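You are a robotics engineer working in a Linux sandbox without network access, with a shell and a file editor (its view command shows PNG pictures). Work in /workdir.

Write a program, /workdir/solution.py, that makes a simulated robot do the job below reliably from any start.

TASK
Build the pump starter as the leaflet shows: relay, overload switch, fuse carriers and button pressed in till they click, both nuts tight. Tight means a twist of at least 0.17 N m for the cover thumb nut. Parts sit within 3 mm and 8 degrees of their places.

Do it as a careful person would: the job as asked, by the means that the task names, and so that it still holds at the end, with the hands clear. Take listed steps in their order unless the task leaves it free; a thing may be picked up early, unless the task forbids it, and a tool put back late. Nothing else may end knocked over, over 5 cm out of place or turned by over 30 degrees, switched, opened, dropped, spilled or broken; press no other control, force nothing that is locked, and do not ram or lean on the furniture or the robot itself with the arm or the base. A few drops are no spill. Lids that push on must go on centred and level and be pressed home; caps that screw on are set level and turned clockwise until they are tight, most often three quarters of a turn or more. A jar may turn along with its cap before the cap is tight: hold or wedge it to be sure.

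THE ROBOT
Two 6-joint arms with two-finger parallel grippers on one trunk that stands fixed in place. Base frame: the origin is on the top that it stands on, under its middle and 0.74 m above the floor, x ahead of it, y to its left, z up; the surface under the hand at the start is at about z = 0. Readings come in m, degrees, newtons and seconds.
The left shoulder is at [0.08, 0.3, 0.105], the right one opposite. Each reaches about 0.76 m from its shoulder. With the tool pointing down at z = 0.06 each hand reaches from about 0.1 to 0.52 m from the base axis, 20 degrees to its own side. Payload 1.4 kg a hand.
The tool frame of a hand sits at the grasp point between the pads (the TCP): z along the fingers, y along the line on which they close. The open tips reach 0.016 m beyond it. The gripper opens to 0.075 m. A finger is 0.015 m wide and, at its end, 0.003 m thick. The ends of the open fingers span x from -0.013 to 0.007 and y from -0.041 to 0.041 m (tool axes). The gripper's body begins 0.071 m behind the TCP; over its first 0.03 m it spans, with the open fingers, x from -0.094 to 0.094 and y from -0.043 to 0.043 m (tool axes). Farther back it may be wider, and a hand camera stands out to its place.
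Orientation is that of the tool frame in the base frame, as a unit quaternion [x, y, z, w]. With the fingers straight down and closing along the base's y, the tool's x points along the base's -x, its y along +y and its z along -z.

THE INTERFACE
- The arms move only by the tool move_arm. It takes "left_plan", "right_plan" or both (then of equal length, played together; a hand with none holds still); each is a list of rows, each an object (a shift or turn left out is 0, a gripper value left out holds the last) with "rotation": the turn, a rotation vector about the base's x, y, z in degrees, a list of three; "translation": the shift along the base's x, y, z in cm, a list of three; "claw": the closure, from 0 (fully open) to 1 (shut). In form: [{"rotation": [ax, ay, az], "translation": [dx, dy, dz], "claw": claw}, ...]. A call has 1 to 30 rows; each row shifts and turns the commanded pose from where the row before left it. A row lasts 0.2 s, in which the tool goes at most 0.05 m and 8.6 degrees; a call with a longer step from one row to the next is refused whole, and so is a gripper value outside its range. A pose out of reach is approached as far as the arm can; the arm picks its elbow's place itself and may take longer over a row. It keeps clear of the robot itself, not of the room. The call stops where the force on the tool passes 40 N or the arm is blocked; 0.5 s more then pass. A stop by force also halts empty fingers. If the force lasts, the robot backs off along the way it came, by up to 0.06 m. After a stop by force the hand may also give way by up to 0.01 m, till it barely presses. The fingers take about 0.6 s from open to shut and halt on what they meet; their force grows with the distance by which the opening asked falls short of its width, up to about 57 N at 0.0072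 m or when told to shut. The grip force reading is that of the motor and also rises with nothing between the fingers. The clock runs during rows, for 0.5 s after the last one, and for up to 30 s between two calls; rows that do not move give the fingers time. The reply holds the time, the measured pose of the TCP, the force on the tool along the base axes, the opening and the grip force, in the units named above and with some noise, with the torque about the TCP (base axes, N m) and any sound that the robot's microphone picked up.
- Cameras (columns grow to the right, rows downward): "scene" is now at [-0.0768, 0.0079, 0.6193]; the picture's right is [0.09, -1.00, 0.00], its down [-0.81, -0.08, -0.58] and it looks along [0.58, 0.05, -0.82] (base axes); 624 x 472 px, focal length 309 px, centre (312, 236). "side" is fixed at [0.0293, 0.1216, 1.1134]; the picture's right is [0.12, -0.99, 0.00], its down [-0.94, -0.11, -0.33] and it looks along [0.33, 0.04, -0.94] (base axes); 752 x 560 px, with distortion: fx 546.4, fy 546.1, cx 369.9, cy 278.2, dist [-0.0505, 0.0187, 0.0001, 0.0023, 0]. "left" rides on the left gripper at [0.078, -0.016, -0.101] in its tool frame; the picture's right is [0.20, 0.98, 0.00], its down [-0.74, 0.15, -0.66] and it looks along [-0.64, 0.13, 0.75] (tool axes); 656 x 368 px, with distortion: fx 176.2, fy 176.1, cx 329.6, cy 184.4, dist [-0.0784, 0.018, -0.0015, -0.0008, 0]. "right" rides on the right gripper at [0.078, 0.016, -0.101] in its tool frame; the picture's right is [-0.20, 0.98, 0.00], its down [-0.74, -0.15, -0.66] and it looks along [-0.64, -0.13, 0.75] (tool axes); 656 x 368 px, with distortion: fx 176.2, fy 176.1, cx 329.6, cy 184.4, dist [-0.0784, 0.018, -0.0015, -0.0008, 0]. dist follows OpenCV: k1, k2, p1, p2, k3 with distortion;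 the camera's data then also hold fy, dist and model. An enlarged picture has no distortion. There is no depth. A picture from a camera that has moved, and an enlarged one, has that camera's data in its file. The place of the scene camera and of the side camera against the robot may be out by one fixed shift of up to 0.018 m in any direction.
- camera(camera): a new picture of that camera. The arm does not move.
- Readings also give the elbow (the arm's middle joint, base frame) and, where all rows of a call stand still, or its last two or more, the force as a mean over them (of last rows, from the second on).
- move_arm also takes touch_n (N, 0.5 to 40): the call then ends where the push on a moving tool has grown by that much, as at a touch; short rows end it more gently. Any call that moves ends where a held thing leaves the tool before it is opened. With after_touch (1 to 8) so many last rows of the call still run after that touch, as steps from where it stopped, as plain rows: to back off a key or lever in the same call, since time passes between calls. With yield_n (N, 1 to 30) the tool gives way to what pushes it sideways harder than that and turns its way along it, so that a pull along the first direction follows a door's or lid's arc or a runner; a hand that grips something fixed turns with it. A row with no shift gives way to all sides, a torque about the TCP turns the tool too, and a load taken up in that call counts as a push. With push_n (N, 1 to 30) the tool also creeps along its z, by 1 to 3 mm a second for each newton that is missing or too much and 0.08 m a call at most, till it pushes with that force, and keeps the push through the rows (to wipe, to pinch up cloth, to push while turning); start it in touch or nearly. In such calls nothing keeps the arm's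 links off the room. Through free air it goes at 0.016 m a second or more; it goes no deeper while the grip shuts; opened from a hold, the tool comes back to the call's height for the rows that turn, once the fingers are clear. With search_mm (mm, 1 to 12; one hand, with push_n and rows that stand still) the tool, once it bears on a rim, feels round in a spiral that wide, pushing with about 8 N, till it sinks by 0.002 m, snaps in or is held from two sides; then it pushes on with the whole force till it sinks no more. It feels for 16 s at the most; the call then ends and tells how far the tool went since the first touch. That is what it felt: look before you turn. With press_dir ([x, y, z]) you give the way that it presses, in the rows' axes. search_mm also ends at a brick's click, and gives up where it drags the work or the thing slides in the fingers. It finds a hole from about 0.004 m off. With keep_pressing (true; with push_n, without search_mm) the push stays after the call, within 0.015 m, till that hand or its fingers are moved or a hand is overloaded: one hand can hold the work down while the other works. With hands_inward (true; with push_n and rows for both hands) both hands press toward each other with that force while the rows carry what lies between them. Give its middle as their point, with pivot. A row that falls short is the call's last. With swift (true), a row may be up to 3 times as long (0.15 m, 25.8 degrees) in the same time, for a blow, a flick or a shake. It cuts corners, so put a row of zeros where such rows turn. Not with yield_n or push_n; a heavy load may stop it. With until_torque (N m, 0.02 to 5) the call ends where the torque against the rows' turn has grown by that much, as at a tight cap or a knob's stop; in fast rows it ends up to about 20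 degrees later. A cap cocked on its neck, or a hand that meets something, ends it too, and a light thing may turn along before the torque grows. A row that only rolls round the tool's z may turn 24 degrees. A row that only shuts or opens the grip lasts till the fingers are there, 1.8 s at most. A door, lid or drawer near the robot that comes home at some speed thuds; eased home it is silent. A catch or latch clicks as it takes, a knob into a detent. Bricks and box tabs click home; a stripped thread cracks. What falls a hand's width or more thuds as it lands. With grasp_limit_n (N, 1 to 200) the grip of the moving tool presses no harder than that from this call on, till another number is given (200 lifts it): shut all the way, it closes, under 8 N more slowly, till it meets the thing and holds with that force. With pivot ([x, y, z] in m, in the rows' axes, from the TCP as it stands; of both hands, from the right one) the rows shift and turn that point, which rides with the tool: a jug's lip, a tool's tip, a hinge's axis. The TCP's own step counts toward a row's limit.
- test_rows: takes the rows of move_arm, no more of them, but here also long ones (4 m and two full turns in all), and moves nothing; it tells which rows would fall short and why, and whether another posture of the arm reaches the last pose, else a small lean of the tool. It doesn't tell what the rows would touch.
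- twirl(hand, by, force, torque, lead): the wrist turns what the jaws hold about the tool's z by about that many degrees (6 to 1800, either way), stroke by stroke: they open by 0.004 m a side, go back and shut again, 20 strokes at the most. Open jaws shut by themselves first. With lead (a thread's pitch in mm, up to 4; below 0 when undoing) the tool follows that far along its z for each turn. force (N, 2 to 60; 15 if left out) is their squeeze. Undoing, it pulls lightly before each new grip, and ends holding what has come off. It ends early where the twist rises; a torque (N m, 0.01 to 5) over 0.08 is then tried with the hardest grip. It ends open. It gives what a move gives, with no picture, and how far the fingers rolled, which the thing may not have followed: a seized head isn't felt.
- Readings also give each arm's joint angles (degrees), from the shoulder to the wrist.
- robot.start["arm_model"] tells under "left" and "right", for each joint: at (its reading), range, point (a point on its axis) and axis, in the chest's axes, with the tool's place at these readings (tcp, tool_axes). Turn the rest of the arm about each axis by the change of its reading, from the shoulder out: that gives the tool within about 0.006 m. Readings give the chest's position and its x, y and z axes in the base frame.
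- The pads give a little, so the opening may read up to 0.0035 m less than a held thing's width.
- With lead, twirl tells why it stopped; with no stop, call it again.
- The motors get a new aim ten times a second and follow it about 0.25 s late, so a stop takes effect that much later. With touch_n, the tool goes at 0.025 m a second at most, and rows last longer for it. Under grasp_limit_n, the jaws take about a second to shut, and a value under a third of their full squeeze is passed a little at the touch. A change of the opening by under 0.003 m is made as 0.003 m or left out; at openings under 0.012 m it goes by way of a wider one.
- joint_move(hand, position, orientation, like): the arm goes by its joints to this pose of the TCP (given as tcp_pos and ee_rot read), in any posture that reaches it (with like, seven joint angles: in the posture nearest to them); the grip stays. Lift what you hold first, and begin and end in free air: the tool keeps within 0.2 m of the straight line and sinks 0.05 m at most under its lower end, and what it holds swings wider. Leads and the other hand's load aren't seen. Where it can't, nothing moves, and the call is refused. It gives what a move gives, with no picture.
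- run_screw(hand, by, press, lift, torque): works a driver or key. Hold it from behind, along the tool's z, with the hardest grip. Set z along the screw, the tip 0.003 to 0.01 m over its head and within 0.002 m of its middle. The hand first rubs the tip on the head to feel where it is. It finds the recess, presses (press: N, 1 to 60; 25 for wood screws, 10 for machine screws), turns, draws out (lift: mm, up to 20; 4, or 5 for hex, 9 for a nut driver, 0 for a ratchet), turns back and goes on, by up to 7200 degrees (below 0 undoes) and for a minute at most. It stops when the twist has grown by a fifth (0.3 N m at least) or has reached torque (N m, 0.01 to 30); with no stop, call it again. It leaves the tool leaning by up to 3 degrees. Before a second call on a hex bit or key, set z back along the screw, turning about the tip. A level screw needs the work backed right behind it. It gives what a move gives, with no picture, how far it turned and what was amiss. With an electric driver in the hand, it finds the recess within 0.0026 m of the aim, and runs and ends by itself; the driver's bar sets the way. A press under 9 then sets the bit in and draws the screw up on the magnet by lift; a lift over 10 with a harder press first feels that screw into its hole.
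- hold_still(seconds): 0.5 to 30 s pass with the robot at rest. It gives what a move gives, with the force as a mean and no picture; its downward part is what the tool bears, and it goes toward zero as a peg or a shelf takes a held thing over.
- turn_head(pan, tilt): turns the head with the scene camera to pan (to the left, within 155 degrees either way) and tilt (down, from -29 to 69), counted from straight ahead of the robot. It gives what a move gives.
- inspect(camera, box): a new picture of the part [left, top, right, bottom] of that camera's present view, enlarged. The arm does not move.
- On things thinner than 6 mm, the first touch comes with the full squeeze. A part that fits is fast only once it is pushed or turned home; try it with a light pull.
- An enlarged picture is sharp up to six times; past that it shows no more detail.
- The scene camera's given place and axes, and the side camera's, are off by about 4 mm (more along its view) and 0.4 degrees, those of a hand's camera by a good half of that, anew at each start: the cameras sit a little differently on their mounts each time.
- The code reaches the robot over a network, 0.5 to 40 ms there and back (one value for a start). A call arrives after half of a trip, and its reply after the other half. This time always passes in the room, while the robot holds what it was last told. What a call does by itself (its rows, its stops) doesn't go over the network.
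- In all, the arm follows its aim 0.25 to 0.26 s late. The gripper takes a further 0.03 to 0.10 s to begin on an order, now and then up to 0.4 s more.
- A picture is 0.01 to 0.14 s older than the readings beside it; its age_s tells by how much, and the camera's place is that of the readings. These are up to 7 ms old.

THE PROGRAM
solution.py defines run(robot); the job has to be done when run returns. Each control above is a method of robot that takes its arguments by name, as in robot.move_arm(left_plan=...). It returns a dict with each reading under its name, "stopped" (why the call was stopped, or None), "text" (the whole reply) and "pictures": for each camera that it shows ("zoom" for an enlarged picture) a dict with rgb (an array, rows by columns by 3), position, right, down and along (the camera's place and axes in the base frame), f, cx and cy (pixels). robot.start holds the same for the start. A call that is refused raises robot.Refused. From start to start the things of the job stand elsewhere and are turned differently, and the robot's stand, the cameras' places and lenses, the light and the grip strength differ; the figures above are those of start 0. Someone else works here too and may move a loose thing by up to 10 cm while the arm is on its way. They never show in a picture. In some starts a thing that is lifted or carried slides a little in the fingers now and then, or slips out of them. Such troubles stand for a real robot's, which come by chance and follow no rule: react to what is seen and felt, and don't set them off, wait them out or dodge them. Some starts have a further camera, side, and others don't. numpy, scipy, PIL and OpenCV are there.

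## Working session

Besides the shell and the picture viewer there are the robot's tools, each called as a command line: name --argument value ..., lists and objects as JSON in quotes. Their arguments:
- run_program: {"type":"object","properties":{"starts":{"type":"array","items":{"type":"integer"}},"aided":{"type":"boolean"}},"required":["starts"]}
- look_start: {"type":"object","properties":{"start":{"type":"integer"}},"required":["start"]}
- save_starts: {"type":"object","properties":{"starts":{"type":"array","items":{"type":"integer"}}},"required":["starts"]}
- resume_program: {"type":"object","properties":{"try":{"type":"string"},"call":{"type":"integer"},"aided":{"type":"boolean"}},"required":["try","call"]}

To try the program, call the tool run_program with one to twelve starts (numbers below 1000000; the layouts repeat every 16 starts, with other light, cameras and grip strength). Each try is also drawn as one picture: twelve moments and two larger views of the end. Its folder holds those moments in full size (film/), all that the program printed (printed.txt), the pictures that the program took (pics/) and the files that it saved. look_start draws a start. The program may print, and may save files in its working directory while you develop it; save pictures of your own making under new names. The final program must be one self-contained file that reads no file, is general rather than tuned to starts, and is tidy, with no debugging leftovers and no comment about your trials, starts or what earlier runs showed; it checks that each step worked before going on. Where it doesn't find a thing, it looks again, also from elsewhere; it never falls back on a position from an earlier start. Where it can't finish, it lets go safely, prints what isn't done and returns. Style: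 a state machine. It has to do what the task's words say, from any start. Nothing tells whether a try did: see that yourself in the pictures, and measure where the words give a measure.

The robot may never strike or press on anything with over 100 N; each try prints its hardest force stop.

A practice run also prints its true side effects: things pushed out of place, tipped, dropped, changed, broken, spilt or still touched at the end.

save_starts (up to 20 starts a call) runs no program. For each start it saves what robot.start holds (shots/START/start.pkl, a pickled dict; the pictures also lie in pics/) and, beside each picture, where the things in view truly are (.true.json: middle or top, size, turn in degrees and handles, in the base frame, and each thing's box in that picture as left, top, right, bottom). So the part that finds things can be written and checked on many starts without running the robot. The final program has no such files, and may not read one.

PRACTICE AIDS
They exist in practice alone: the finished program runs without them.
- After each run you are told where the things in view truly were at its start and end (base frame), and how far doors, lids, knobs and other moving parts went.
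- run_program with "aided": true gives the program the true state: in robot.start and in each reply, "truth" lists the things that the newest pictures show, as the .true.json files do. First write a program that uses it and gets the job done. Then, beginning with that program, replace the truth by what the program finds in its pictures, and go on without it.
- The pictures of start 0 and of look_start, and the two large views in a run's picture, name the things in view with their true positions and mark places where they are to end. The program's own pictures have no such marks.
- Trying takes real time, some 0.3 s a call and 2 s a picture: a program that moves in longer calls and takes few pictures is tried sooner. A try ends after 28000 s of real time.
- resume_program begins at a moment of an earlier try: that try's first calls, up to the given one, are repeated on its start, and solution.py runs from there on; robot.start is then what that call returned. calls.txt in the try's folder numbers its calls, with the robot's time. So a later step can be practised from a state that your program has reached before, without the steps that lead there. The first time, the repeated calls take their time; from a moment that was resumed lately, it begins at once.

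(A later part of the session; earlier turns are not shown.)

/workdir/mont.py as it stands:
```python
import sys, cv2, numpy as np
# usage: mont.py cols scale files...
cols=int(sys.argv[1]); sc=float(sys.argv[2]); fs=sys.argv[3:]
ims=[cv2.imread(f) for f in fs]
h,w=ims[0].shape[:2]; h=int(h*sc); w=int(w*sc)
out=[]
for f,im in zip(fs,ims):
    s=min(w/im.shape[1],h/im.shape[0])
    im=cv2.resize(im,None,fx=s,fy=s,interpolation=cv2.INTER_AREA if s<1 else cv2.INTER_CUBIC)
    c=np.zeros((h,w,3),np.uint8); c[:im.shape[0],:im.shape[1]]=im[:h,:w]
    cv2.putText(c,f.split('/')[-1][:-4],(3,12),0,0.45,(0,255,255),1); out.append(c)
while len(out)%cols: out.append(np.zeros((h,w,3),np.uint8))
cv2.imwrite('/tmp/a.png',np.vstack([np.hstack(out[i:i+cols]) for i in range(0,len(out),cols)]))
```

run_program --starts '[128,129,130,131,132,133,134,135,136,137,138,139]'

```text
start 128: the program ran to its end; ended at 1926 s after 772 calls; force stops 1, the hardest at 40 N; side effects: none; picture: runs/044_start128/film.png
truly, at the start (base frame, m): run capacitor middle [0.505, 0.277, 0.031], turned 12.0 degrees; terminal block middle [0.397, 0.207, 0.011], turned 154.0 degrees; cable grommet middle [0.504, 0.134, 0.011], turned -146.0 degrees; cable grommet middle [0.459, 0.109, 0.011], turned 121.0 degrees; starter cover middle [0.24, -0.116, 0.032], turned -131.0 degrees; start relay middle [0.385, 0.335, 0.011], turned 153.0 degrees; overload switch middle [0.341, 0.422, 0.009], turned -15.0 degrees; fuse carrier middle [0.473, 0.224, 0.007], turned -145.0 degrees; fuse carrier middle [0.286, 0.261, 0.007], turned 115.0 degrees; cover thumb nut middle [0.394, 0.038, 0.009], turned -100.0 degrees; cover thumb nut middle [0.367, -0.025, 0.009], turned 103.0 degrees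; stop button middle [0.194, 0.087, 0.008], turned 29.0 degrees; leaflet middle [0.522, -0.147, 0.133], turned -133.0 degrees
truly, at the end (base frame, m): run capacitor middle [0.375, 0.098, 0.043], turned -80.0 degrees; terminal block middle [0.335, 0.119, 0.023], turned 45.0 degrees; cable grommet middle [0.323, 0.155, 0.028], turned -135.0 degrees; cable grommet middle [0.299, 0.131, 0.028], turned -135.0 degrees; starter cover middle [0.326, 0.084, 0.072], turned -135.0 degrees; start relay middle [0.342, 0.065, 0.031], turned 45.0 degrees; overload switch middle [0.313, 0.035, 0.032], turned -135.0 degrees; fuse carrier middle [0.275, 0.067, 0.027], turned -134.0 degrees; fuse carrier middle [0.296, 0.088, 0.027], turned -135.0 degrees; cover thumb nut middle [0.394, 0.038, 0.009], turned -100.0 degrees; cover thumb nut middle [0.373, 0.132, 0.088], turned 67.0 degrees; stop button middle [0.194, 0.087, 0.008], turned 29.0 degrees
The terminal block is in place.
The relay is in place.
The overload switch is in place.
The fuse carrier is in place.
The fuse carrier is in place.
The capacitor is in place.
The grommet is in place.
The grommet is in place.
The cover is in place.
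The thumb nut is in place.
Setback: a pose is out of reach
Setback: a pose is out of reach
Setback: there is no way to bring the thumb nut to its place
Setback: there is no way to bring the thumb nut to its place
Setback: there is no way to bring the thumb nut to its place
Setback: the left arm was stopped: stopped in row 16 (left hand): the force on the tool passed its limit at 40 N (the readings are from after the stop) (hand on the robot's body); the commanded pose is now the measured one
Setback: there is no way to bring the thumb nut to its place
Setback: there is no way to bring the thumb nut to its place
Setback: there is no way to bring the thumb nut to its place
Setback: there is no way to bring the thumb nut to its place
Setback: there is no way to bring the thumb nut to its place
Not done: thumb nut, button.

start 129: the program ran to its end; ended at 1424 s after 835 calls; force stops 0; side effects: none; picture: runs/044_start129/film.png
truly, at the start (base frame, m): run capacitor middle [0.123, 0.051, 0.031], turned 79.0 degrees; terminal block middle [0.333, 0.555, 0.011], turned -55.0 degrees; cable grommet middle [0.215, 0.358, 0.011], turned -98.0 degrees; cable grommet middle [0.182, 0.131, 0.011], turned 58.0 degrees; starter cover middle [0.339, -0.033, 0.032], turned -5.0 degrees; start relay middle [0.219, 0.236, 0.011], turned -176.0 degrees; overload switch middle [0.343, 0.281, 0.009], turned 85.0 degrees; fuse carrier middle [0.366, 0.397, 0.007], turned -96.0 degrees; fuse carrier middle [0.464, 0.397, 0.007], turned -134.0 degrees; cover thumb nut middle [0.179, -0.242, 0.009], turned 90.0 degrees; cover thumb nut middle [0.176, 0.004, 0.009], turned 47.0 degrees; stop button middle [0.194, -0.083, 0.008], turned 98.0 degrees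; leaflet middle [0.633, 0.164, 0.133], turned -90.0 degrees
truly, at the end (base frame, m): run capacitor middle [0.345, 0.184, 0.043], turned -11.0 degrees; terminal block middle [0.303, 0.171, 0.023], turned 90.0 degrees; cable grommet middle [0.268, 0.154, 0.028], turned 90.0 degrees; cable grommet middle [0.268, 0.188, 0.028], turned 91.0 degrees; starter cover middle [0.319, 0.141, 0.072], turned 90.0 degrees; start relay middle [0.346, 0.138, 0.031], turned 90.0 degrees; overload switch middle [0.347, 0.096, 0.032], turned 90.0 degrees; fuse carrier middle [0.297, 0.122, 0.027], turned 90.0 degrees; cover thumb nut middle [0.32, 0.073, 0.088], turned -107.0 degrees; cover thumb nut middle [0.32, 0.207, 0.088], turned -99.0 degrees; stop button middle [0.319, 0.141, 0.104], turned 131.0 degrees
The terminal block is in place.
The relay is in place.
The overload switch is in place.
The fuse carrier is in place.
The fuse carrier is in place.
The capacitor is in place.
The grommet is in place.
The grommet is in place.
The cover is in place.
The thumb nut is in place.
The thumb nut is in place.
The button is in place.

start 130: the program ran to its end; ended at 1365 s after 754 calls; force stops 0; side effects: none; picture: runs/044_start130/film.png
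truly, at the start (base frame, m): run capacitor middle [0.386, 0.21, 0.031], turned -80.0 degrees; terminal block middle [0.204, -0.083, 0.011], turned -15.0 degrees; cable grommet middle [0.441, 0.077, 0.011], turned 28.0 degrees; cable grommet middle [0.208, 0.054, 0.011], turned 175.0 degrees; starter cover middle [0.455, -0.355, 0.032], turned -84.0 degrees; start relay middle [0.487, -0.184, 0.011], turned -109.0 degrees; overload switch middle [0.378, 0.059, 0.009], turned 50.0 degrees; fuse carrier middle [0.463, -0.078, 0.007], turned -75.0 degrees; fuse carrier middle [0.519, 0.011, 0.007], turned 109.0 degrees; cover thumb nut middle [0.237, -0.132, 0.009], turned -154.0 degrees; cover thumb nut middle [0.289, -0.392, 0.009], turned 151.0 degrees; stop button middle [0.217, -0.316, 0.008], turned -73.0 degrees; leaflet middle [0.686, -0.077, 0.133], turned -91.0 degrees
truly, at the end (base frame, m): run capacitor middle [0.395, -0.066, 0.043], turned -140.0 degrees; terminal block middle [0.353, -0.079, 0.023], turned 90.0 degrees; cable grommet middle [0.319, -0.096, 0.028], turned -89.0 degrees; cable grommet middle [0.319, -0.062, 0.028], turned -90.0 degrees; starter cover middle [0.371, -0.109, 0.072], turned -90.0 degrees; start relay middle [0.396, -0.112, 0.031], turned -90.0 degrees; overload switch middle [0.397, -0.154, 0.032], turned -90.0 degrees; fuse carrier middle [0.347, -0.128, 0.027], turned 90.0 degrees; fuse carrier middle [0.347, -0.158, 0.027], turned -90.0 degrees; cover thumb nut middle [0.37, -0.043, 0.088], turned -151.0 degrees; cover thumb nut middle [0.37, -0.177, 0.088], turned 132.0 degrees; stop button middle [0.371, -0.109, 0.104], turned -92.0 degrees
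The terminal block is in place.
The relay is in place.
The overload switch is in place.
The fuse carrier is in place.
The fuse carrier is in place.
The capacitor is in place.
The grommet is in place.
The grommet is in place.
The cover is in place.
The thumb nut is in place.
The thumb nut is in place.
The button is in place.

start 131: the program ran to its end; ended at 1233 s after 691 calls; force stops 0; side effects: none; picture: runs/044_start131/film.png
truly, at the start (base frame, m): run capacitor middle [0.344, 0.104, 0.031], turned 129.0 degrees; terminal block middle [0.238, 0.162, 0.011], turned 76.0 degrees; cable grommet middle [0.236, 0.067, 0.011], turned -96.0 degrees; cable grommet middle [0.423, 0.165, 0.011], turned -131.0 degrees; starter cover middle [0.283, -0.498, 0.032], turned 158.0 degrees; start relay middle [0.139, 0.243, 0.011], turned -136.0 degrees; overload switch middle [0.472, 0.103, 0.009], turned 58.0 degrees; fuse carrier middle [0.258, -0.085, 0.007], turned 130.0 degrees; fuse carrier middle [0.248, 0.291, 0.007], turned 114.0 degrees; cover thumb nut middle [0.483, -0.223, 0.009], turned -142.0 degrees; cover thumb nut middle [0.275, -0.306, 0.009], turned 129.0 degrees; stop button middle [0.389, -0.298, 0.008], turned -119.0 degrees; leaflet middle [0.68, -0.16, 0.133], turned -93.0 degrees
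truly, at the end (base frame, m): run capacitor middle [0.395, -0.066, 0.043], turned 114.0 degrees; terminal block middle [0.353, -0.079, 0.023], turned 90.0 degrees; cable grommet middle [0.319, -0.062, 0.028], turned -90.0 degrees; cable grommet middle [0.319, -0.096, 0.028], turned 90.0 degrees; starter cover middle [0.37, -0.11, 0.072], turned -90.0 degrees; start relay middle [0.396, -0.112, 0.031], turned 90.0 degrees; overload switch middle [0.397, -0.154, 0.032], turned -90.0 degrees; fuse carrier middle [0.347, -0.158, 0.027], turned -90.0 degrees; fuse carrier middle [0.347, -0.128, 0.028], turned -90.0 degrees; cover thumb nut middle [0.37, -0.177, 0.088], turned 175.0 degrees; cover thumb nut middle [0.37, -0.043, 0.088], turned 144.0 degrees; stop button middle [0.37, -0.11, 0.104], turned -60.0 degrees
The terminal block is in place.
The relay is in place.
The overload switch is in place.
The fuse carrier is in place.
The fuse carrier is in place.
The capacitor is in place.
The grommet is in place.
The grommet is in place.
The cover is in place.
The thumb nut is in place.
The thumb nut is in place.
The button is in place.

start 132: the program ran to its end; ended at 1349 s after 731 calls; force stops 0; side effects: none; picture: runs/044_start132/film.png
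truly, at the start (base frame, m): run capacitor middle [0.127, -0.022, 0.031], turned -112.0 degrees; terminal block middle [0.393, 0.12, 0.011], turned -119.0 degrees; cable grommet middle [0.091, 0.167, 0.011], turned -133.0 degrees; cable grommet middle [0.199, -0.024, 0.011], turned 23.0 degrees; starter cover middle [0.359, -0.362, 0.032], turned 3.0 degrees; start relay middle [0.241, 0.374, 0.011], turned 36.0 degrees; overload switch middle [0.48, 0.185, 0.009], turned -15.0 degrees; fuse carrier middle [0.309, 0.299, 0.007], turned -113.0 degrees; fuse carrier middle [0.136, 0.224, 0.007], turned -90.0 degrees; cover thumb nut middle [0.325, -0.209, 0.009], turned -43.0 degrees; cover thumb nut middle [0.164, -0.436, 0.009], turned -45.0 degrees; stop button middle [0.181, -0.381, 0.008], turned 93.0 degrees; leaflet middle [0.619, -0.081, 0.133], turned -87.0 degrees
truly, at the end (base frame, m): run capacitor middle [0.345, -0.016, 0.043], turned -170.0 degrees; terminal block middle [0.303, -0.029, 0.023], turned 90.0 degrees; cable grommet middle [0.269, -0.046, 0.028], turned -90.0 degrees; cable grommet middle [0.269, -0.012, 0.028], turned 90.0 degrees; starter cover middle [0.321, -0.06, 0.072], turned 90.0 degrees; start relay middle [0.346, -0.062, 0.031], turned -90.0 degrees; overload switch middle [0.347, -0.104, 0.032], turned -90.0 degrees; fuse carrier middle [0.297, -0.078, 0.027], turned 90.0 degrees; fuse carrier middle [0.297, -0.108, 0.027], turned 90.0 degrees; cover thumb nut middle [0.32, 0.007, 0.088], turned -10.0 degrees; cover thumb nut middle [0.32, -0.127, 0.088], turned 36.0 degrees; stop button middle [0.321, -0.06, 0.104], turned -20.0 degrees
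The terminal block is in place.
The relay is in place.
The overload switch is in place.
The fuse carrier is in place.
The fuse carrier is in place.
The capacitor is in place.
The grommet is in place.
The grommet is in place.
The cover is in place.
The thumb nut is in place.
The thumb nut is in place.
The button is in place.

start 133: the program ran to its end; ended at 1307 s after 778 calls; force stops 0; side effects: none; picture: runs/044_start133/film.png
truly, at the start (base frame, m): run capacitor middle [0.488, 0.137, 0.031], turned 42.0 degrees; terminal block middle [0.3, 0.438, 0.011], turned -84.0 degrees; cable grommet middle [0.405, 0.332, 0.011], turned -147.0 degrees; cable grommet middle [0.235, 0.113, 0.011], turned 37.0 degrees; starter cover middle [0.501, -0.118, 0.032], turned -154.0 degrees; start relay middle [0.215, 0.365, 0.011], turned 95.0 degrees; overload switch middle [0.155, 0.186, 0.009], turned 169.0 degrees; fuse carrier middle [0.281, 0.301, 0.007], turned -109.0 degrees; fuse carrier middle [0.349, 0.561, 0.007], turned -111.0 degrees; cover thumb nut middle [0.23, -0.098, 0.009], turned -145.0 degrees; cover thumb nut middle [0.41, 0.073, 0.009], turned -161.0 degrees; stop button middle [0.241, 0.226, 0.008], turned -94.0 degrees; leaflet middle [0.681, 0.213, 0.133], turned -91.0 degrees
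truly, at the end (base frame, m): run capacitor middle [0.395, 0.234, 0.043], turned -49.0 degrees; cable grommet middle [0.318, 0.204, 0.028], turned -90.0 degrees; cable grommet middle [0.319, 0.238, 0.028], turned -90.0 degrees; starter cover middle [0.37, 0.19, 0.072], turned -90.0 degrees; start relay middle [0.396, 0.188, 0.031], turned 90.0 degrees; overload switch middle [0.397, 0.146, 0.032], turned -90.0 degrees; fuse carrier middle [0.347, 0.172, 0.027], turned -90.0 degrees; fuse carrier middle [0.347, 0.142, 0.027], turned 90.0 degrees; cover thumb nut middle [0.37, 0.257, 0.088], turned -112.0 degrees; cover thumb nut middle [0.37, 0.123, 0.088], turned 148.0 degrees; stop button middle [0.37, 0.19, 0.104], turned -150.0 degrees
The terminal block is in place.
The relay is in place.
The overload switch is in place.
The fuse carrier is in place.
The fuse carrier is in place.
The capacitor is in place.
Setback: the fingers missed the grommet
The grommet is in place.
The grommet is in place.
The cover is in place.
The thumb nut is in place.
The thumb nut is in place.
The button is in place.

start 134: the program ran to its end; ended at 2662 s after 1054 calls; force stops 0; side effects: none; picture: runs/044_start134/film.png
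truly, at the start (base frame, m): run capacitor middle [0.154, 0.07, 0.031], turned 52.0 degrees; terminal block middle [0.404, 0.427, 0.011], turned -51.0 degrees; cable grommet middle [0.132, 0.209, 0.011], turned 86.0 degrees; cable grommet middle [0.37, 0.145, 0.011], turned 48.0 degrees; starter cover middle [0.387, -0.026, 0.032], turned -84.0 degrees; start relay middle [0.23, 0.343, 0.011], turned -125.0 degrees; overload switch middle [0.26, 0.459, 0.009], turned 98.0 degrees; fuse carrier middle [0.353, 0.325, 0.007], turned -168.0 degrees; fuse carrier middle [0.473, 0.516, 0.007], turned 120.0 degrees; cover thumb nut middle [0.373, 0.19, 0.009], turned 115.0 degrees; cover thumb nut middle [0.16, 0.139, 0.009], turned -109.0 degrees; stop button middle [0.213, -0.189, 0.008], turned -133.0 degrees; leaflet middle [0.578, 0.229, 0.133], turned -95.0 degrees
truly, at the end (base frame, m): run capacitor middle [0.295, 0.234, 0.043], turned -40.0 degrees; terminal block middle [0.253, 0.221, 0.023], turned -90.0 degrees; cable grommet middle [0.219, 0.204, 0.028], turned -90.0 degrees; cable grommet middle [0.219, 0.238, 0.028], turned -90.0 degrees; starter cover middle [0.271, 0.19, 0.072], turned -90.0 degrees; start relay middle [0.296, 0.188, 0.031], turned 89.0 degrees; overload switch middle [0.297, 0.146, 0.032], turned 90.0 degrees; fuse carrier middle [0.247, 0.142, 0.028], turned -90.0 degrees; cover thumb nut middle [0.27, 0.257, 0.088], turned -18.0 degrees; cover thumb nut middle [0.16, 0.139, 0.009], turned -109.0 degrees; stop button middle [0.213, -0.189, 0.008], turned -133.0 degrees
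The terminal block is in place.
The relay is in place.
The overload switch is in place.
The fuse carrier is in place.
The fuse carrier is in place.
The capacitor is in place.
The grommet is in place.
The grommet is in place.
Setback: the left arm was stopped: stopped in row 4 (left hand): the held thing left the tool; the commanded pose is now the measured one
The cover has slipped out of the fingers.
The cover is in place.
The thumb nut is in place.
Setback: there is no way to bring the thumb nut to its place
Setback: there is no way to bring the thumb nut to its place
Setback: there is no way to bring the thumb nut to its place
Setback: there is no way to bring the thumb nut to its place
Setback: the right arm doesn't get to where it was sent
Setback: the right arm doesn't get to where it was sent
Setback: there is no way to bring the thumb nut to its place
Setback: a pose is out of reach
Setback: a pose is out of reach
Setback: there is no way to bring the thumb nut to its place
Setback: there is no way to bring the thumb nut to its place
Not done: thumb nut, button.

start 135: the program ran to its end; ended at 1245 s after 696 calls; force stops 0; side effects: none; picture: runs/044_start135/film.png
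truly, at the start (base frame, m): run capacitor middle [0.41, 0.034, 0.031], turned -83.0 degrees; terminal block middle [0.278, 0.013, 0.011], turned -70.0 degrees; cable grommet middle [0.194, 0.063, 0.011], turned -37.0 degrees; cable grommet middle [0.143, 0.034, 0.011], turned 77.0 degrees; starter cover middle [0.339, -0.37, 0.032], turned 145.0 degrees; start relay middle [0.498, 0.051, 0.011], turned 9.0 degrees; overload switch middle [0.488, -0.072, 0.009], turned 178.0 degrees; fuse carrier middle [0.309, 0.195, 0.007], turned -7.0 degrees; fuse carrier middle [0.326, 0.289, 0.007], turned 69.0 degrees; cover thumb nut middle [0.227, -0.052, 0.009], turned -153.0 degrees; cover thumb nut middle [0.41, -0.247, 0.009], turned 66.0 degrees; stop button middle [0.266, -0.104, 0.008], turned -103.0 degrees; leaflet middle [0.653, -0.037, 0.133], turned -89.0 degrees
truly, at the end (base frame, m): run capacitor middle [0.395, -0.066, 0.043], turned -158.0 degrees; terminal block middle [0.353, -0.079, 0.023], turned 90.0 degrees; cable grommet middle [0.319, -0.062, 0.028], turned -90.0 degrees; cable grommet middle [0.318, -0.096, 0.028], turned 90.0 degrees; starter cover middle [0.369, -0.11, 0.072], turned -90.0 degrees; start relay middle [0.396, -0.112, 0.031], turned 90.0 degrees; overload switch middle [0.397, -0.154, 0.032], turned -90.0 degrees; fuse carrier middle [0.347, -0.128, 0.027], turned -90.0 degrees; fuse carrier middle [0.347, -0.158, 0.028], turned 90.0 degrees; cover thumb nut middle [0.37, -0.177, 0.088], turned -175.0 degrees; cover thumb nut middle [0.37, -0.043, 0.088], turned 175.0 degrees; stop button middle [0.369, -0.11, 0.104], turned 28.0 degrees
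The terminal block is in place.
The relay is in place.
The overload switch is in place.
The fuse carrier is in place.
The fuse carrier is in place.
The capacitor is in place.
The grommet is in place.
The grommet is in place.
The cover is in place.
The thumb nut is in place.
The thumb nut is in place.
The button is in place.

start 136: the program ran to its end; ended at 1343 s after 755 calls; force stops 0; side effects: none; picture: runs/044_start136/film.png
truly, at the start (base frame, m): run capacitor middle [0.242, -0.227, 0.031], turned 104.0 degrees; terminal block middle [0.516, 0.127, 0.011], turned -128.0 degrees; cable grommet middle [0.354, 0.161, 0.011], turned -126.0 degrees; cable grommet middle [0.295, 0.17, 0.011], turned 136.0 degrees; starter cover middle [0.431, -0.34, 0.032], turned 56.0 degrees; start relay middle [0.23, 0.003, 0.011], turned 1.0 degrees; overload switch middle [0.493, 0.211, 0.009], turned -39.0 degrees; fuse carrier middle [0.462, 0.06, 0.007], turned -168.0 degrees; fuse carrier middle [0.482, -0.142, 0.007], turned -93.0 degrees; cover thumb nut middle [0.272, -0.17, 0.009], turned -84.0 degrees; cover thumb nut middle [0.537, -0.185, 0.009], turned 161.0 degrees; stop button middle [0.299, -0.293, 0.008], turned 72.0 degrees; leaflet middle [0.681, -0.147, 0.133], turned -87.0 degrees
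truly, at the end (base frame, m): run capacitor middle [0.395, -0.066, 0.043], turned 0.0 degrees; terminal block middle [0.353, -0.079, 0.023], turned 90.0 degrees; cable grommet middle [0.319, -0.096, 0.028], turned 90.0 degrees; cable grommet middle [0.318, -0.062, 0.028], turned 90.0 degrees; starter cover middle [0.371, -0.111, 0.072], turned 90.0 degrees; start relay middle [0.396, -0.112, 0.031], turned 90.0 degrees; overload switch middle [0.397, -0.154, 0.032], turned 90.0 degrees; fuse carrier middle [0.347, -0.158, 0.028], turned 90.0 degrees; fuse carrier middle [0.347, -0.128, 0.027], turned 90.0 degrees; cover thumb nut middle [0.37, -0.177, 0.088], turned -136.0 degrees; cover thumb nut middle [0.37, -0.043, 0.088], turned 156.0 degrees; stop button middle [0.371, -0.111, 0.104], turned 89.0 degrees
The terminal block is in place.
The relay is in place.
The overload switch is in place.
The fuse carrier is in place.
The fuse carrier is in place.
The capacitor is in place.
The grommet is in place.
The grommet is in place.
The cover is in place.
The thumb nut is in place.
The thumb nut is in place.
The button is in place.

start 137: the program ran to its end; ended at 1429 s after 782 calls; force stops 0; side effects: none; picture: runs/044_start137/film.png
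truly, at the start (base frame, m): run capacitor middle [0.241, 0.018, 0.031], turned 76.0 degrees; terminal block middle [0.156, 0.04, 0.011], turned 156.0 degrees; cable grommet middle [0.35, 0.174, 0.011], turned -105.0 degrees; cable grommet middle [0.502, 0.273, 0.011], turned 21.0 degrees; starter cover middle [0.419, -0.298, 0.032], turned -82.0 degrees; start relay middle [0.15, 0.178, 0.011], turned 152.0 degrees; overload switch middle [0.281, -0.042, 0.009], turned 30.0 degrees; fuse carrier middle [0.254, 0.1, 0.007], turned 149.0 degrees; fuse carrier middle [0.229, 0.213, 0.007], turned -133.0 degrees; cover thumb nut middle [0.252, -0.304, 0.009], turned 166.0 degrees; cover thumb nut middle [0.279, -0.172, 0.009], turned -144.0 degrees; stop button middle [0.191, -0.1, 0.008], turned -57.0 degrees; leaflet middle [0.65, -0.098, 0.133], turned -80.0 degrees
truly, at the end (base frame, m): run capacitor middle [0.395, 0.034, 0.043], turned -11.0 degrees; terminal block middle [0.353, 0.021, 0.023], turned 90.0 degrees; cable grommet middle [0.319, 0.038, 0.028], turned 90.0 degrees; cable grommet middle [0.319, 0.004, 0.028], turned -90.0 degrees; starter cover middle [0.369, -0.011, 0.072], turned -90.0 degrees; start relay middle [0.396, -0.012, 0.032], turned -90.0 degrees; overload switch middle [0.397, -0.054, 0.032], turned -90.0 degrees; fuse carrier middle [0.347, -0.058, 0.027], turned -90.0 degrees; fuse carrier middle [0.347, -0.028, 0.027], turned -90.0 degrees; cover thumb nut middle [0.37, -0.077, 0.088], turned 113.0 degrees; cover thumb nut middle [0.37, 0.057, 0.088], turned -164.0 degrees; stop button middle [0.369, -0.011, 0.104], turned -42.0 degrees
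The terminal block is in place.
The relay is in place.
The overload switch is in place.
The fuse carrier is in place.
The fuse carrier is in place.
The capacitor is in place.
The grommet is in place.
The grommet is in place.
The cover is in place.
The thumb nut is in place.
The thumb nut is in place.
The button is in place.

start 138: the program ran to its end; ended at 1252 s after 717 calls; force stops 0; side effects: none; picture: runs/044_start138/film.png
truly, at the start (base frame, m): run capacitor middle [0.369, 0.087, 0.031], turned -11.0 degrees; terminal block middle [0.499, 0.011, 0.011], turned -14.0 degrees; cable grommet middle [0.123, 0.075, 0.011], turned 73.0 degrees; cable grommet middle [0.337, 0.222, 0.011], turned -135.0 degrees; starter cover middle [0.372, -0.371, 0.032], turned -98.0 degrees; start relay middle [0.498, -0.132, 0.011], turned -19.0 degrees; overload switch middle [0.377, 0.019, 0.009], turned -99.0 degrees; fuse carrier middle [0.259, 0.083, 0.007], turned 57.0 degrees; fuse carrier middle [0.354, 0.317, 0.007], turned -49.0 degrees; cover thumb nut middle [0.186, -0.076, 0.009], turned -68.0 degrees; cover thumb nut middle [0.504, -0.242, 0.009], turned 7.0 degrees; stop button middle [0.396, -0.244, 0.008], turned -165.0 degrees; leaflet middle [0.685, -0.186, 0.133], turned -90.0 degrees
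truly, at the end (base frame, m): run capacitor middle [0.395, -0.066, 0.043], turned -71.0 degrees; terminal block middle [0.353, -0.079, 0.023], turned -90.0 degrees; cable grommet middle [0.318, -0.062, 0.028], turned 90.0 degrees; cable grommet middle [0.318, -0.096, 0.028], turned 91.0 degrees; starter cover middle [0.369, -0.11, 0.072], turned -90.0 degrees; start relay middle [0.396, -0.112, 0.031], turned -90.0 degrees; overload switch middle [0.397, -0.154, 0.032], turned 91.0 degrees; fuse carrier middle [0.347, -0.128, 0.027], turned 90.0 degrees; fuse carrier middle [0.347, -0.158, 0.028], turned 90.0 degrees; cover thumb nut middle [0.37, -0.177, 0.088], turned -58.0 degrees; cover thumb nut middle [0.37, -0.043, 0.088], turned 11.0 degrees; stop button middle [0.369, -0.11, 0.104], turned 74.0 degrees
The terminal block is in place.
The relay is in place.
The overload switch is in place.
The fuse carrier is in place.
The fuse carrier is in place.
The capacitor is in place.
The grommet is in place.
The grommet is in place.
The cover is in place.
The thumb nut is in place.
The thumb nut is in place.
The button is in place.

start 139: the program ran to its end; ended at 1234 s after 740 calls; force stops 0; side effects: none; picture: runs/044_start139/film.png
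truly, at the start (base frame, m): run capacitor middle [0.327, 0.072, 0.031], turned -44.0 degrees; terminal block middle [0.323, 0.021, 0.011], turned 0.0 degrees; cable grommet middle [0.168, -0.052, 0.011], turned -35.0 degrees; cable grommet middle [0.155, 0.093, 0.011], turned -121.0 degrees; starter cover middle [0.42, -0.434, 0.032], turned 176.0 degrees; start relay middle [0.284, -0.05, 0.011], turned -43.0 degrees; overload switch middle [0.271, -0.155, 0.009], turned 124.0 degrees; fuse carrier middle [0.198, -0.268, 0.007], turned 75.0 degrees; fuse carrier middle [0.371, 0.166, 0.007], turned 137.0 degrees; cover thumb nut middle [0.482, -0.145, 0.009], turned -129.0 degrees; cover thumb nut middle [0.496, -0.321, 0.009], turned -38.0 degrees; stop button middle [0.259, -0.297, 0.008], turned -14.0 degrees; leaflet middle [0.68, -0.134, 0.133], turned -91.0 degrees
truly, at the end (base frame, m): run capacitor middle [0.395, -0.166, 0.043], turned -118.0 degrees; terminal block middle [0.353, -0.179, 0.023], turned -90.0 degrees; cable grommet middle [0.319, -0.162, 0.028], turned -90.0 degrees; cable grommet middle [0.318, -0.196, 0.028], turned -90.0 degrees; starter cover middle [0.371, -0.211, 0.072], turned -90.0 degrees; start relay middle [0.396, -0.212, 0.031], turned 90.0 degrees; overload switch middle [0.397, -0.254, 0.032], turned 90.0 degrees; fuse carrier middle [0.347, -0.258, 0.027], turned -90.0 degrees; fuse carrier middle [0.347, -0.228, 0.027], turned -90.0 degrees; cover thumb nut middle [0.37, -0.277, 0.088], turned -62.0 degrees; cover thumb nut middle [0.37, -0.143, 0.088], turned -76.0 degrees; stop button middle [0.371, -0.211, 0.104], turned 60.0 degrees
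The terminal block is in place.
The relay is in place.
The overload switch is in place.
The fuse carrier is in place.
The fuse carrier is in place.
The capacitor is in place.
The grommet is in place.
The grommet is in place.
The cover is in place.
The thumb nut is in place.
The thumb nut is in place.
The button is in place.
```

```bash
cd /workdir; ls runs/044_start128/film; cat dev.sh; sed -n 1,200p dev/harness.py | head -150; cat dev/t8.py
```

```text
00_0s.png
01_31s.png
02_134s.png
03_231s.png
04_442s.png
05_689s.png
06_954s.png
07_1185s.png
08_1480s.png
09_1658s.png
10_1869s.png
11_1926s.png
#!/bin/bash
# dev.sh 'args of go' : writes the dev stub
cat > /workdir/solution.py <<P
import sys; sys.path.insert(0,'/workdir/dev')
from harness import *
$2
def run(robot): go(robot${1:+,$1})
P
"""dev harness: logs calls, draws fits, pickles the job at every state for resume_program"""
import lib, io, re, traceback
from lib import *
class Spy:
    def __init__(s,robot,n=0):
        s._r=robot; s.start=robot.start; s.Refused=robot.Refused; s.n=n; s.t0=time.time(); s.job=None; s.verbose=True; s.meddle=None; s.last=None
    def __getattr__(s,name):
        f=getattr(s._r,name)
        def call(**k):
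            if s.n>1400: raise SystemError('call cap')
            if s.meddle and name=='move_arm':
                r=s.meddle(s,k)
                if r: return r
            s.n+=1; r=f(**k); s.last=r
            if name in('camera','inspect'): return r
            side='left' if 'left_plan' in k or k.get('hand')=='left' else 'right'; rows=k.get(side+'_plan',[])
            tot=np.sum([x.get('translation',[0,0,0]) for x in rows],0)*10 if rows else ''
            opts={a:b for a,b in k.items() if 'plan' not in a and a!='press_dir'}
            snd=[l for l in r['text'].splitlines() if not re.match(r'(time|left|right|chest|head pan|stops so far|stopped in)',l)]
            print(' #%d %s%s n%d'%(s.n,'' if name=='move_arm' else name+' ',side[0],len(rows)),np.round(tot,1) if rows else '',[x['claw'] for x in rows if 'claw' in x][-1:] or '',opts or '','-> t%.0f'%r['time'],np.array(r[side+'_tcp_pos'])*1000,'F',r.get(side+'_mean force') or r[side+'_force'],'T',r[side+'_wrist_torque'],'g%.1f/%.0f'%(r[side+'_finger_gap']*1000,r[side+'_finger_force']),(r['stopped'] or '')[:110],' '.join(snd))
            return r
        return call
def named():
    d={}
    for k,v in vars(lib).items():
        if isinstance(v,(Kind,Body)): d[k]=v
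    d.update({'STEP%d'%i:s for i,s in enumerate(STEPS)}); return d
def dump(obj,path):
    ids={id(v):k for k,v in named().items()}
    class P(pickle.Pickler):
        def persistent_id(s,o): return 'robot' if isinstance(o,Spy) else ids.get(id(o))
    P(open(path,'wb')).dump(obj)
def undump(path,robot=None):
    d=named(); d['robot']=robot
    class U(pickle.Unpickler):
        def persistent_load(s,k): return d[k]
    o=U(open(path,'rb')).load()
    if isinstance(o,tuple):
        for t in o[0].bench.parts: t.__dict__.setdefault('tumbled',False)
        o[0].__dict__.setdefault('sequel',None)
        if o[0].transfer: o[0].transfer.__dict__.setdefault('spread',16.); o[0].transfer.__dict__.setdefault('slack',0.)
    return o
def slim(view):
    v=View.__new__(View); v.__dict__.update(view.__dict__); v.tones=v.colours=None; v.blurred={}; return v
def fat(v):
    v.colours=cv2.GaussianBlur(v.rgb.astype(np.float32),(0,0),0.8); v.tones=tone(v.colours); return v
class STUDK: outline=Body([lathe([(2.95,-8.4),(2.95,5.05)],(115,115,115)),lathe([(2.95,5.05),(2.45,5.55)],BLACK)],0.6,relief=0.0)
def watch(spy,keep=True):
    os.makedirs('fits',exist_ok=True); cnt=[0]
    def note(name,view,kind,start,pose,merit,others,extra=''):
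        cnt[0]+=1; tag='fits/%04d_%d_%s'%(spy.n,cnt[0]%10,name)
        print('      fit',tag[5:],'%.2f'%merit,six(inv(start)@pose),extra)
        cv2.imwrite(tag+'.jpg',draw(view,[(kind.body if kind is HOUSING else kind.outline,pose)],others))
        if keep: dump(dict(view=slim(view),kind=kind,start=start,pose=pose,merit=merit,others=[(b,p) for b,p in others if any(b is x for x in FINGERS.values())],
                      things=[(t.kind,t.pose) for t in spy.job.bench.standing() if t.known],arms=[(a.side,a.tool,a.gap,a.held and a.held.kind,a.grip) for a in spy.job.bench.arms]),tag+'.pkl')
    r0=lib.refit
    def refit(view,part,pose,twists,others,*a,**k):
        kind=part.kind; m,p=r0(view,part,pose,twists,others,*a,**k); note(kind.name[:5].strip(),view,kind,pose,p,m,others); return m,p
    lib.refit=refit
    s0=Bench.sight_stud
    def sight_stud(b,arm,seat):
        c0=arm.close_up; got=[]; t0=np.tanh; sc=[]
        def cu(*a): got.append(c0(*a)); return got[-1]
        arm.close_up=cu
        def th(x): y=t0(x); sc.append(y.mean(1).max()); return y
        np.tanh=th
        try: r=s0(b,arm,seat)
        finally: del arm.close_up; np.tanh=t0
        note('stud',got[0],STUDK,seat,r,sc[-1],[]); return r
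    Bench.sight_stud=sight_stud
    h0=Bench.landmark_in
    def landmark_in(b,view,*a,**k):
        f=h0(b,view,*a,**k); L=b.landmark; note('hous' if L is b.housing else 'lid',view,L.kind,L.pose,f.pose,f.score,view.among(b.scene(L)),f.count); return f
    Bench.landmark_in=landmark_in
def dropper(seed,chance,where='mat',kinds=None):
    rng=np.random.default_rng(seed); plan={}
    def meddle(s,k):
        job=s.job; arm=job.arm
        if not job.todo or not arm or not arm.held or len(k)!=1: return
        key=len(job.todo)
        if key not in plan: plan[key]=rng.random()<chance and (not kinds or arm.held.kind in kinds)
        rows=k[arm.side+'_plan'] if arm.side+'_plan' in k else []
        if not plan[key] or len(rows)<4: return
        P=(arm.tool@arm.grip)[:3,3]+np.cumsum([r.get('translation',[0,0,0]) for r in rows],0)*10
        H=apply(inv(job.bench.housing.pose),P); over=(abs(H[:,0])<125)&(abs(H[:,1])<90)
        far=(abs(H[:,0])>125+arm.held.kind.radius)|(abs(H[:,1])>90+arm.held.kind.radius)
        ok=np.flatnonzero((far if where=='mat' else over)&(P[:,2]>50))
        if not len(ok): return
        i=rng.choice(ok); plan[key]=False; s.meddle=None
        print('  STAGED DROP',arm.held.kind.name,P[i].round(),H[i].round())
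        s.move_arm(**{arm.side+'_plan':rows[:i+1]})
        s.move_arm(**{arm.side+'_plan':[{'claw':float(max(0,1-(arm.gap+8)/75))}]})
        r=dict(s.move_arm(**{arm.side+'_plan':[{'claw':1.0}]})); s.meddle=meddle
        r['stopped']='the held thing left the tool'; return r
    return meddle
def go(robot,resume=None,state=None,until=None,patch=None,keep=True,script=None,meddle=None):
    print(os.getcwd()); spy=Spy(robot); spy.meddle=meddle; os.makedirs('st',exist_ok=True)
    try:
        if resume:
            run,call=resume; f=sorted(glob.glob('/workdir/runs/%s*/st/%04d_*.pkl'%(run,call)))[-1]
            job,name=undump(f,spy); spy.n=call; name=state or name
            for a in job.bench.arms: a.__dict__.setdefault('drag',np.zeros(6)); a.__dict__.setdefault('grip_merit',0.0); a.__dict__.setdefault('clicked',False)
            for k_ in ('states','tries'): job.__dict__.setdefault(k_,0)
            for t in job.bench.parts: t.__dict__.setdefault('belief',0.0)
        else: job=Job(spy); name='survey'
        spy.job=job; watch(spy,keep); k=[0]
        if patch: patch(job)
        for sname in STATES:
            def wrap(fn,sname):
                def w(self):
                    k[0]+=1
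                    print('[%d] %.0fs %s'%(spy.n,time.time()-spy.t0,sname.upper()),self.todo and self.step.kind.name,
                          '%s cost %.0f final %s tilt %.0f'%(self.arm.side,self.transfer.cost,self.transfer.final,angle_between(self.transfer.grasp[:3,2],-Z)) if sname in('approach','present','set_down') else six(inv(self.transfer.target)@self.arm.tool@self.arm.grip) if sname in('aim','retry','seat','click','thread','release') else six(inv(self.transfer.target)@self.part.pose)[:3] if sname=='tighten' else '',flush=True)
                    dump((self,sname),'st/%04d_%03d.pkl'%(spy.n,k[0]))
                    if until and until(self,sname): return None
                    return fn(self)
                w.__name__=sname; return w
            setattr(Job,sname,wrap(getattr(Job,sname),sname))
        script(job,spy) if script else job.run(getattr(job,name))
    except Exception: print(traceback.format_exc())
    print('END %.0fs calls %d'%(time.time()-spy.t0,spy.n)); print(' '*2500)
import glob
STATES=[n for n in 'survey calibrate choose look_round approach grip set_down present aim hook insert retry withdraw seat click thread tighten release check recover finish give_up let_go put_back tap take_out review'.split() if hasattr(Job,n)]
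from harness import *
def state_before(run,text,nth=0):
    L=open(glob.glob('/workdir/runs/%s/printed.txt'%run)[0]).read().splitlines(); i=[k for k,l in enumerate(L) if text in l][nth]
    k=sum(l.startswith('[') for l in L[:i]); return glob.glob('/workdir/runs/%s/st/*_%03d.pkl'%(run,k))[0]
def replan(f):
    job,name=undump(f); t=time.time()
    try: s=job.choose().__name__; T=job.transfer; print(f[14:],job.step.kind.name,'->',s,T.arm.side,'cost %.0f'%T.cost,'final',T.final,'spread',T.spread,'slack',T.slack,'tip z %.1f'%apply(job.part.pose@T.grasp,Z*TIP)[2],'%.0fs'%(time.time()-t))
    except Setback as e: print(f,e)
if __name__=='__main__':
  for run in sys.argv[1:]: replan(state_before(run,'there is no way to bring'))
```

```bash
cd /workdir; cat src/i_plan.py
```

```text
# --------------------------------------------------------------------------------------------
# Planning: which hand takes a part how, and where it is set down on the way
# --------------------------------------------------------------------------------------------

PICK_SPREAD, NARROW_SPREAD, SEAT_SPREAD, STROKE_SPREAD = 16.0, 9.0, 5.0, 10.0
PICK_LIFT, TRANSFER_COST, SLANTED, SHALLOW, BLIND = 32.0, 8.0, 4.0, 4.5, 14.0


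@functools.cache
def grasps(kind):
    """The tool's poses in a part's frame, the widths that they grip, and how poor each is.

    Slanted ones, across a corner, serve to tip a part from one side onto the next. Shallow ones
    serve where something low is right beside it.
    """
    (half, height), found = kind.handle, []
    tumbles = len(kind.rests) > 1
    sides = [(rz(azimuth), azimuth % 180 == 0) for azimuth in range(0, 360, 15 if half[0] == half[1] else 90)]
    if kind in (RELAY, FUSE):
        sides += [(rx(90), True), (rx(-90), True)]
    for side, square in sides:
        depth, width, top = half if half[0] == half[1] else np.abs(side[:3, :3].T) @ half
        wobble = 0.8 * side[0, 0] ** 2 if kind is COVER else max(0, width - depth) / 10
        for base in (0, 90, 180, 270) if tumbles and (square or not kind.round) else (0,):
            start = shift(z=height) @ side @ ry(base)
            extent = depth if base % 180 else top
            bite = min(kind.bite if width < 17 or kind is not FUSE else 10.5, 2 * extent - 3.5) / 2
            takes = [(tilt, bite, (tilt / 22) ** 2) for tilt in (0, -12, 12, -24, 24, -32)]
            for tilt, bite, poor in takes + [(tilt, 3.3, SHALLOW) for tilt in (0, -18, 18) if tumbles and extent < 12]:
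                hand = ry(tilt) @ DOWN @ shift(2, 0, bite - TIP)
                lowest = apply(hand, [(-5.8, 0, TIP), (5.7, 0, TIP)])[:, 2].min()
                found.append((start @ shift(z=extent - 2 * bite - lowest) @ hand, 2 * width, poor + wobble))
            short = 0.8 * max(0, 10.5 - min(depth, top))
            for tilt in (37, 42, 46) if tumbles and (square or not kind.round) else ():
                found.append((start @ ry(tilt) @ shift(z=short) @ DOWN @ shift(z=-TIP), 2 * width, SLANTED))
    return tuple(map(np.array, zip(*found)))


def leaning(tools, places):
    """The turns by which parts are left leaning when set down, to keep a slanted hand off the mat."""
    slant = np.degrees(np.arcsin(tools[..., 2, 0]))
    angles = np.clip(slant - 38, 0, 8) + np.clip(slant + 47, -8, 0)
    axes = tools[..., :3, 1] * np.radians(angles)[..., None]
    turns = np.tile(np.eye(4), (*angles.shape, 1, 1))
    turns[..., :3, :3] = Rotation.from_rotvec(-axes.reshape(-1, 3)).as_matrix().reshape(*angles.shape, 3, 3)
    turns[..., :3, 3] = places[..., :3, 3] - (turns[..., :3, :3] @ places[..., :3, 3:])[..., 0]
    turns[..., 2, 3] += np.abs(angles) * 0.13
    return turns


def shortfall(room, least, ample):
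    """A cost that is nothing with ample room, grows as it gets less, and is endless below least."""
    return np.where(room >= least, 6 * (np.maximum(ample - room, 0) / (ample - least)) ** 2, np.inf)


def seat_poses(bench, step):
    """The poses in which a step's part may sit."""
    return np.array([bench.housing.pose @ step.seat @ rz(yaw) for yaw in range(0, 360, 15 if step.kind.round else 180)])


def stopovers(bench, part, pose):
    """Poses on free mat for a part that now rests as in this pose, and how cramped each is."""
    kind = part.kind
    cloud = np.vstack([STAND_CLOUD[STAND_CLOUD[:, 2] < 200]]
                      + [apply(thing.pose, thing.kind.cloud) for thing in bench.standing(part)])
    points = pixel_grid((90, -600), (540, 600), 10).reshape(-1, 2)
    free = cKDTree(cloud[:, :2]).query(points)[0] - norm(kind.half[:2])
    reach = np.min([norm(points - shoulder(side)[:2], axis=1) for side in SIGN], 0)
    best = {}
    for point, room, radius in sorted(zip(points, free, reach), key=lambda row: row[1]):
        if room > 14 and 190 < radius < 440 and bench.is_on_mat(point, kind.radius + 35):
            best[tuple(point // 90)] = point, room
    rests = [kind.rests[0]]
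    if pose[2, 2] < 0.7:
        up = np.round(pose[2, :3] / np.abs(pose[2, :3]).max() * 0.501)
        ups = [up] if abs(up[2]) < 0.5 else [X, -X] if kind.round else [X, -X, Y, -Y]
        rests += [shift(z=kind.half @ np.abs(up)) @ turn(np.cross(up, Z) * 90) for up in ups]
        rests += kind.rests[2:3] if up[2] < -0.5 else []
    places = [(shift(*point) @ rz(yaw) @ rest, shortfall(room, 0, 70) / 3 + norm(point - pose[:2, 3]) / 300)
              for point, room in best.values() for yaw in range(0, 360, 20) for rest in rests]
    return np.array([place for place, _ in places]).reshape(-1, 4, 4), np.array([cost for _, cost in places])


class Transfer:
    """One carry: the arm, the tool's pose in the part's frame, the width gripped, and where to.

    spread is how much wider than that the fingers open, slack how much less room than usual will do.
    """

    def __init__(self, arm, grasp, width, target, final, cost, spread, slack):
        self.arm, self.grasp, self.width = arm, grasp, width
        self.target, self.final, self.cost, self.spread, self.slack = target, final, cost, spread, slack


class Route:
    """The search for the cheapest chain of carries that brings a part to its seat.

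    Places are the part's poses: where it is, its seats, and stopovers on the mat. A hold is an
    arm with a grasp. Reach is worked out for all pairs at once, room only for those that are used.
    """

    def __init__(self, bench, step, part, carrier=None, shunned=(), slack=0.0):
        self.bench, self.step, self.part, self.carrier = bench, step, part, carrier
        poses, widths, costs = grasps(step.kind)
        self.holds = [(arm, *grasp) for arm in bench.arms for grasp in zip(poses, widths, costs)]
        if carrier:
            self.holds.append((carrier, inv(carrier.grip), carrier.gap, 0.0))
        self.grips, self.poor = (np.array([hold[i] for hold in self.holds]) for i in (1, 3))
        self.shunned, self.slack, self.narrow = shunned, slack, set()
        self.clouds = {arm: bench.obstacles(arm, part, alone=True) for arm in bench.arms}
        self.trees = {arm: cKDTree(cloud) for arm, cloud in self.clouds.items()}
        self.seats = len(seat_poses(bench, step))
        self.places = np.zeros((0, 4, 4))
        self.pick, self.put = np.zeros((2, 0, len(self.holds)))
        self.checked = set()

    def add(self, places, extra, lift):
        """Adds places, with the cost of taking the part up and of leaving it there by each hold."""
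        pick, put = np.full((2, len(places), len(self.holds)), np.inf)
        for arm in self.bench.arms:
            mine = np.array([hold[0] is arm for hold in self.holds])
            rows, columns = np.nonzero(mine & (places[:, 2, :3] @ self.grips[:, :3, 2].T < -0.55))
            tools = places[rows] @ self.grips[columns]
            room = np.minimum(joint_room(arm.joints_for(tools)), joint_room(arm.joints_for(shift(z=lift) @ tools)) + 1)
            cost = shortfall(room, 4, 16) + self.poor[columns] / 2
            least = np.where(bool(self.carrier) & (columns == len(self.holds) - 1), -2.0, 2.5)
            pick[rows, columns] = cost + shortfall(altitude(arm.hand(tools, 0)), 2.5, 6) / 2
            leant = leaning(tools, places[rows]) @ tools
            put[rows, columns] = cost + shortfall(altitude(arm.hand(leant, 0)), least, 10) + extra[rows]
        self.places = np.concatenate([self.places, places])
        self.pick, self.put = np.vstack([self.pick, pick]), np.vstack([self.put, put])

    def room(self, arm, tool, gap, lift):
        """The room that the arm has with the tool at a pose, and lifted from it."""
        room = 10.0
        for pose in (tool, shift(z=lift) @ tool):
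            if room > -self.slack:
                room = arm_room(arm, arm.joints_for(pose), gap, self.clouds[arm], room)
        return room + self.slack

    def is_hidden(self, arm, tool, place):
        """Whether something would hide the part from the hand's camera, before or after it is taken up."""
        eye, middle = (tool @ arm.mount)[:3, 3], place[:3, 3]
        lines = [np.linspace(eye + HOVER[0] * Z, middle, 40)[:-3], np.linspace(eye, middle, 30) + PICK_LIFT * Z]
        return self.trees[arm].query(np.vstack(lines), distance_upper_bound=7)[0].min() < 7

    def check(self, place, hold):
        """Adds the cost of being cramped or blind to a pair."""
        arm, grasp, width, poor = self.holds[hold]
        seated = 0 < place <= self.seats
        tool = self.places[place] @ grasp
        if not seated:
            cost = shortfall(self.room(arm, tool, width + PICK_SPREAD, PICK_LIFT), 1.5, 10)
        elif angle_between(grasp[:3, 2], -Z) < 35:
            cost = shortfall(self.room(arm, tool, width + SEAT_SPREAD, self.step.lift), 0.5, 4) + 2 * poor
        else:
            cost = np.inf
        if place == 0 and cost > 6:
            self.narrow.add(hold)
            cost = 4 + shortfall(self.room(arm, tool, width + NARROW_SPREAD, PICK_LIFT), 1.5, 6)
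        if not seated and cost < np.inf:
            cost += BLIND * self.is_hidden(arm, tool, self.places[place])
        if seated and self.step.kind is NUT and cost < np.inf:
            cost += stroke_cost(self.bench, arm, tool, self.places[place], width, self.clouds[arm])
        failures = sum(other is arm and norm(pose - tool) < 4 and norm(turn_between(pose, tool)) < 20
                       for other, pose in self.shunned)
        cost += (0, 6, np.inf)[min(failures, 2)]
        for pair in self.twins(arm, tool) if seated else [(place, hold)]:
            self.pick[pair] += cost
            self.put[pair] += cost
            self.checked.add(pair)

    def twins(self, arm, tool):
        """All pairs of a seat and a hold that have this arm's tool at this pose."""
        apart = np.abs(self.places[1:1 + self.seats, None] @ self.grips - tool).max((2, 3))
        return [(seat + 1, hold) for seat, hold in np.argwhere(apart < 1e-3) if self.holds[hold][0] is arm]

    def cheapest(self):
        """The best chain as far as is known: its cost and a list of (from, hold, to)."""
        left = np.full(len(self.places), np.inf)
        left[1:1 + self.seats] = 0
        for _ in range(4):
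            onward = (self.put + left[:, None])[1:]
            totals = self.pick + onward.min(0) + TRANSFER_COST
            left = totals.min(1)
            left[1:1 + self.seats] = 0
        chain, place = [], 0
        while np.isfinite(left[0]) and not 0 < place <= self.seats:
            hold = totals[place].argmin()
            chain.append((place, hold, onward[:, hold].argmin() + 1))
            place = chain[-1][2]
        return left[0], chain

    def settle(self):
        for _ in range(600):
            cost, chain = self.cheapest()
            fresh = {(place, hold) for start, hold, end in chain for place in (start, end)} - self.checked
            if not fresh:
                return cost, chain
            for pair in fresh:
                self.check(*pair)
        return np.inf, []

    def first_transfer(self):
        """The first carry of the best chain, or None if there is no chain."""
        pose = self.carrier.tool @ self.carrier.grip if self.carrier else self.part.pose
        self.add(pose[None], np.zeros(1), PICK_LIFT)
        if self.carrier:
            self.pick[0] = np.r_[np.full(len(self.holds) - 1, np.inf), 0]
            self.checked.add((0, len(self.holds) - 1))
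        self.add(seat_poses(self.bench, self.step), np.zeros(self.seats), self.step.lift)
        cost, chain = self.settle()
        if cost > (3.5 if self.carrier else 2.5) * TRANSFER_COST:
            self.add(*stopovers(self.bench, self.part, self.part.pose), PICK_LIFT)
            if self.carrier:
                self.pick[1:, -1] = np.inf
            cost, chain = self.settle()
        if not chain:
            return None
        _, hold, end = chain[0]
        spread = NARROW_SPREAD if hold in self.narrow else PICK_SPREAD
        return Transfer(*self.holds[hold][:3], self.places[end], end <= self.seats, cost, spread, self.slack)


def stroke_range(bench, arm, tool, axis, gap, cloud):
    """How far the tool can turn about an upright axis each way: anticlockwise, clockwise."""
    about, limits = shift(*axis[:3, 3]), []
    for sign in (1, -1):
        limit = 0
        for angle in range(10, 91, 10):
            turned = about @ rz(sign * angle) @ inv(about) @ tool
            joints = arm.joints_for(turned)
            if joint_room(joints) < 5 or arm_room(arm, joints, gap, cloud, 3.0) < 2:
                break
            limit = angle
        limits.append(limit)
    return limits


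def stroke_cost(bench, arm, tool, axis, width, cloud):
    return shortfall(sum(stroke_range(bench, arm, tool, axis, width + STROKE_SPREAD, cloud)), 40, 140) * 2
```

```bash
cd /workdir; ./dev.sh "until=lambda j,s: j.setbacks>=3 and j.step.kind is NUT"; cat solution.py; python mont.py 2 0.6 runs/044_start128/film/11* runs/044_start134/film/11*
```

```text
import sys; sys.path.insert(0,'/workdir/dev')
from harness import *

def run(robot): go(robot,until=lambda j,s: j.setbacks>=3 and j.step.kind is NUT)
```

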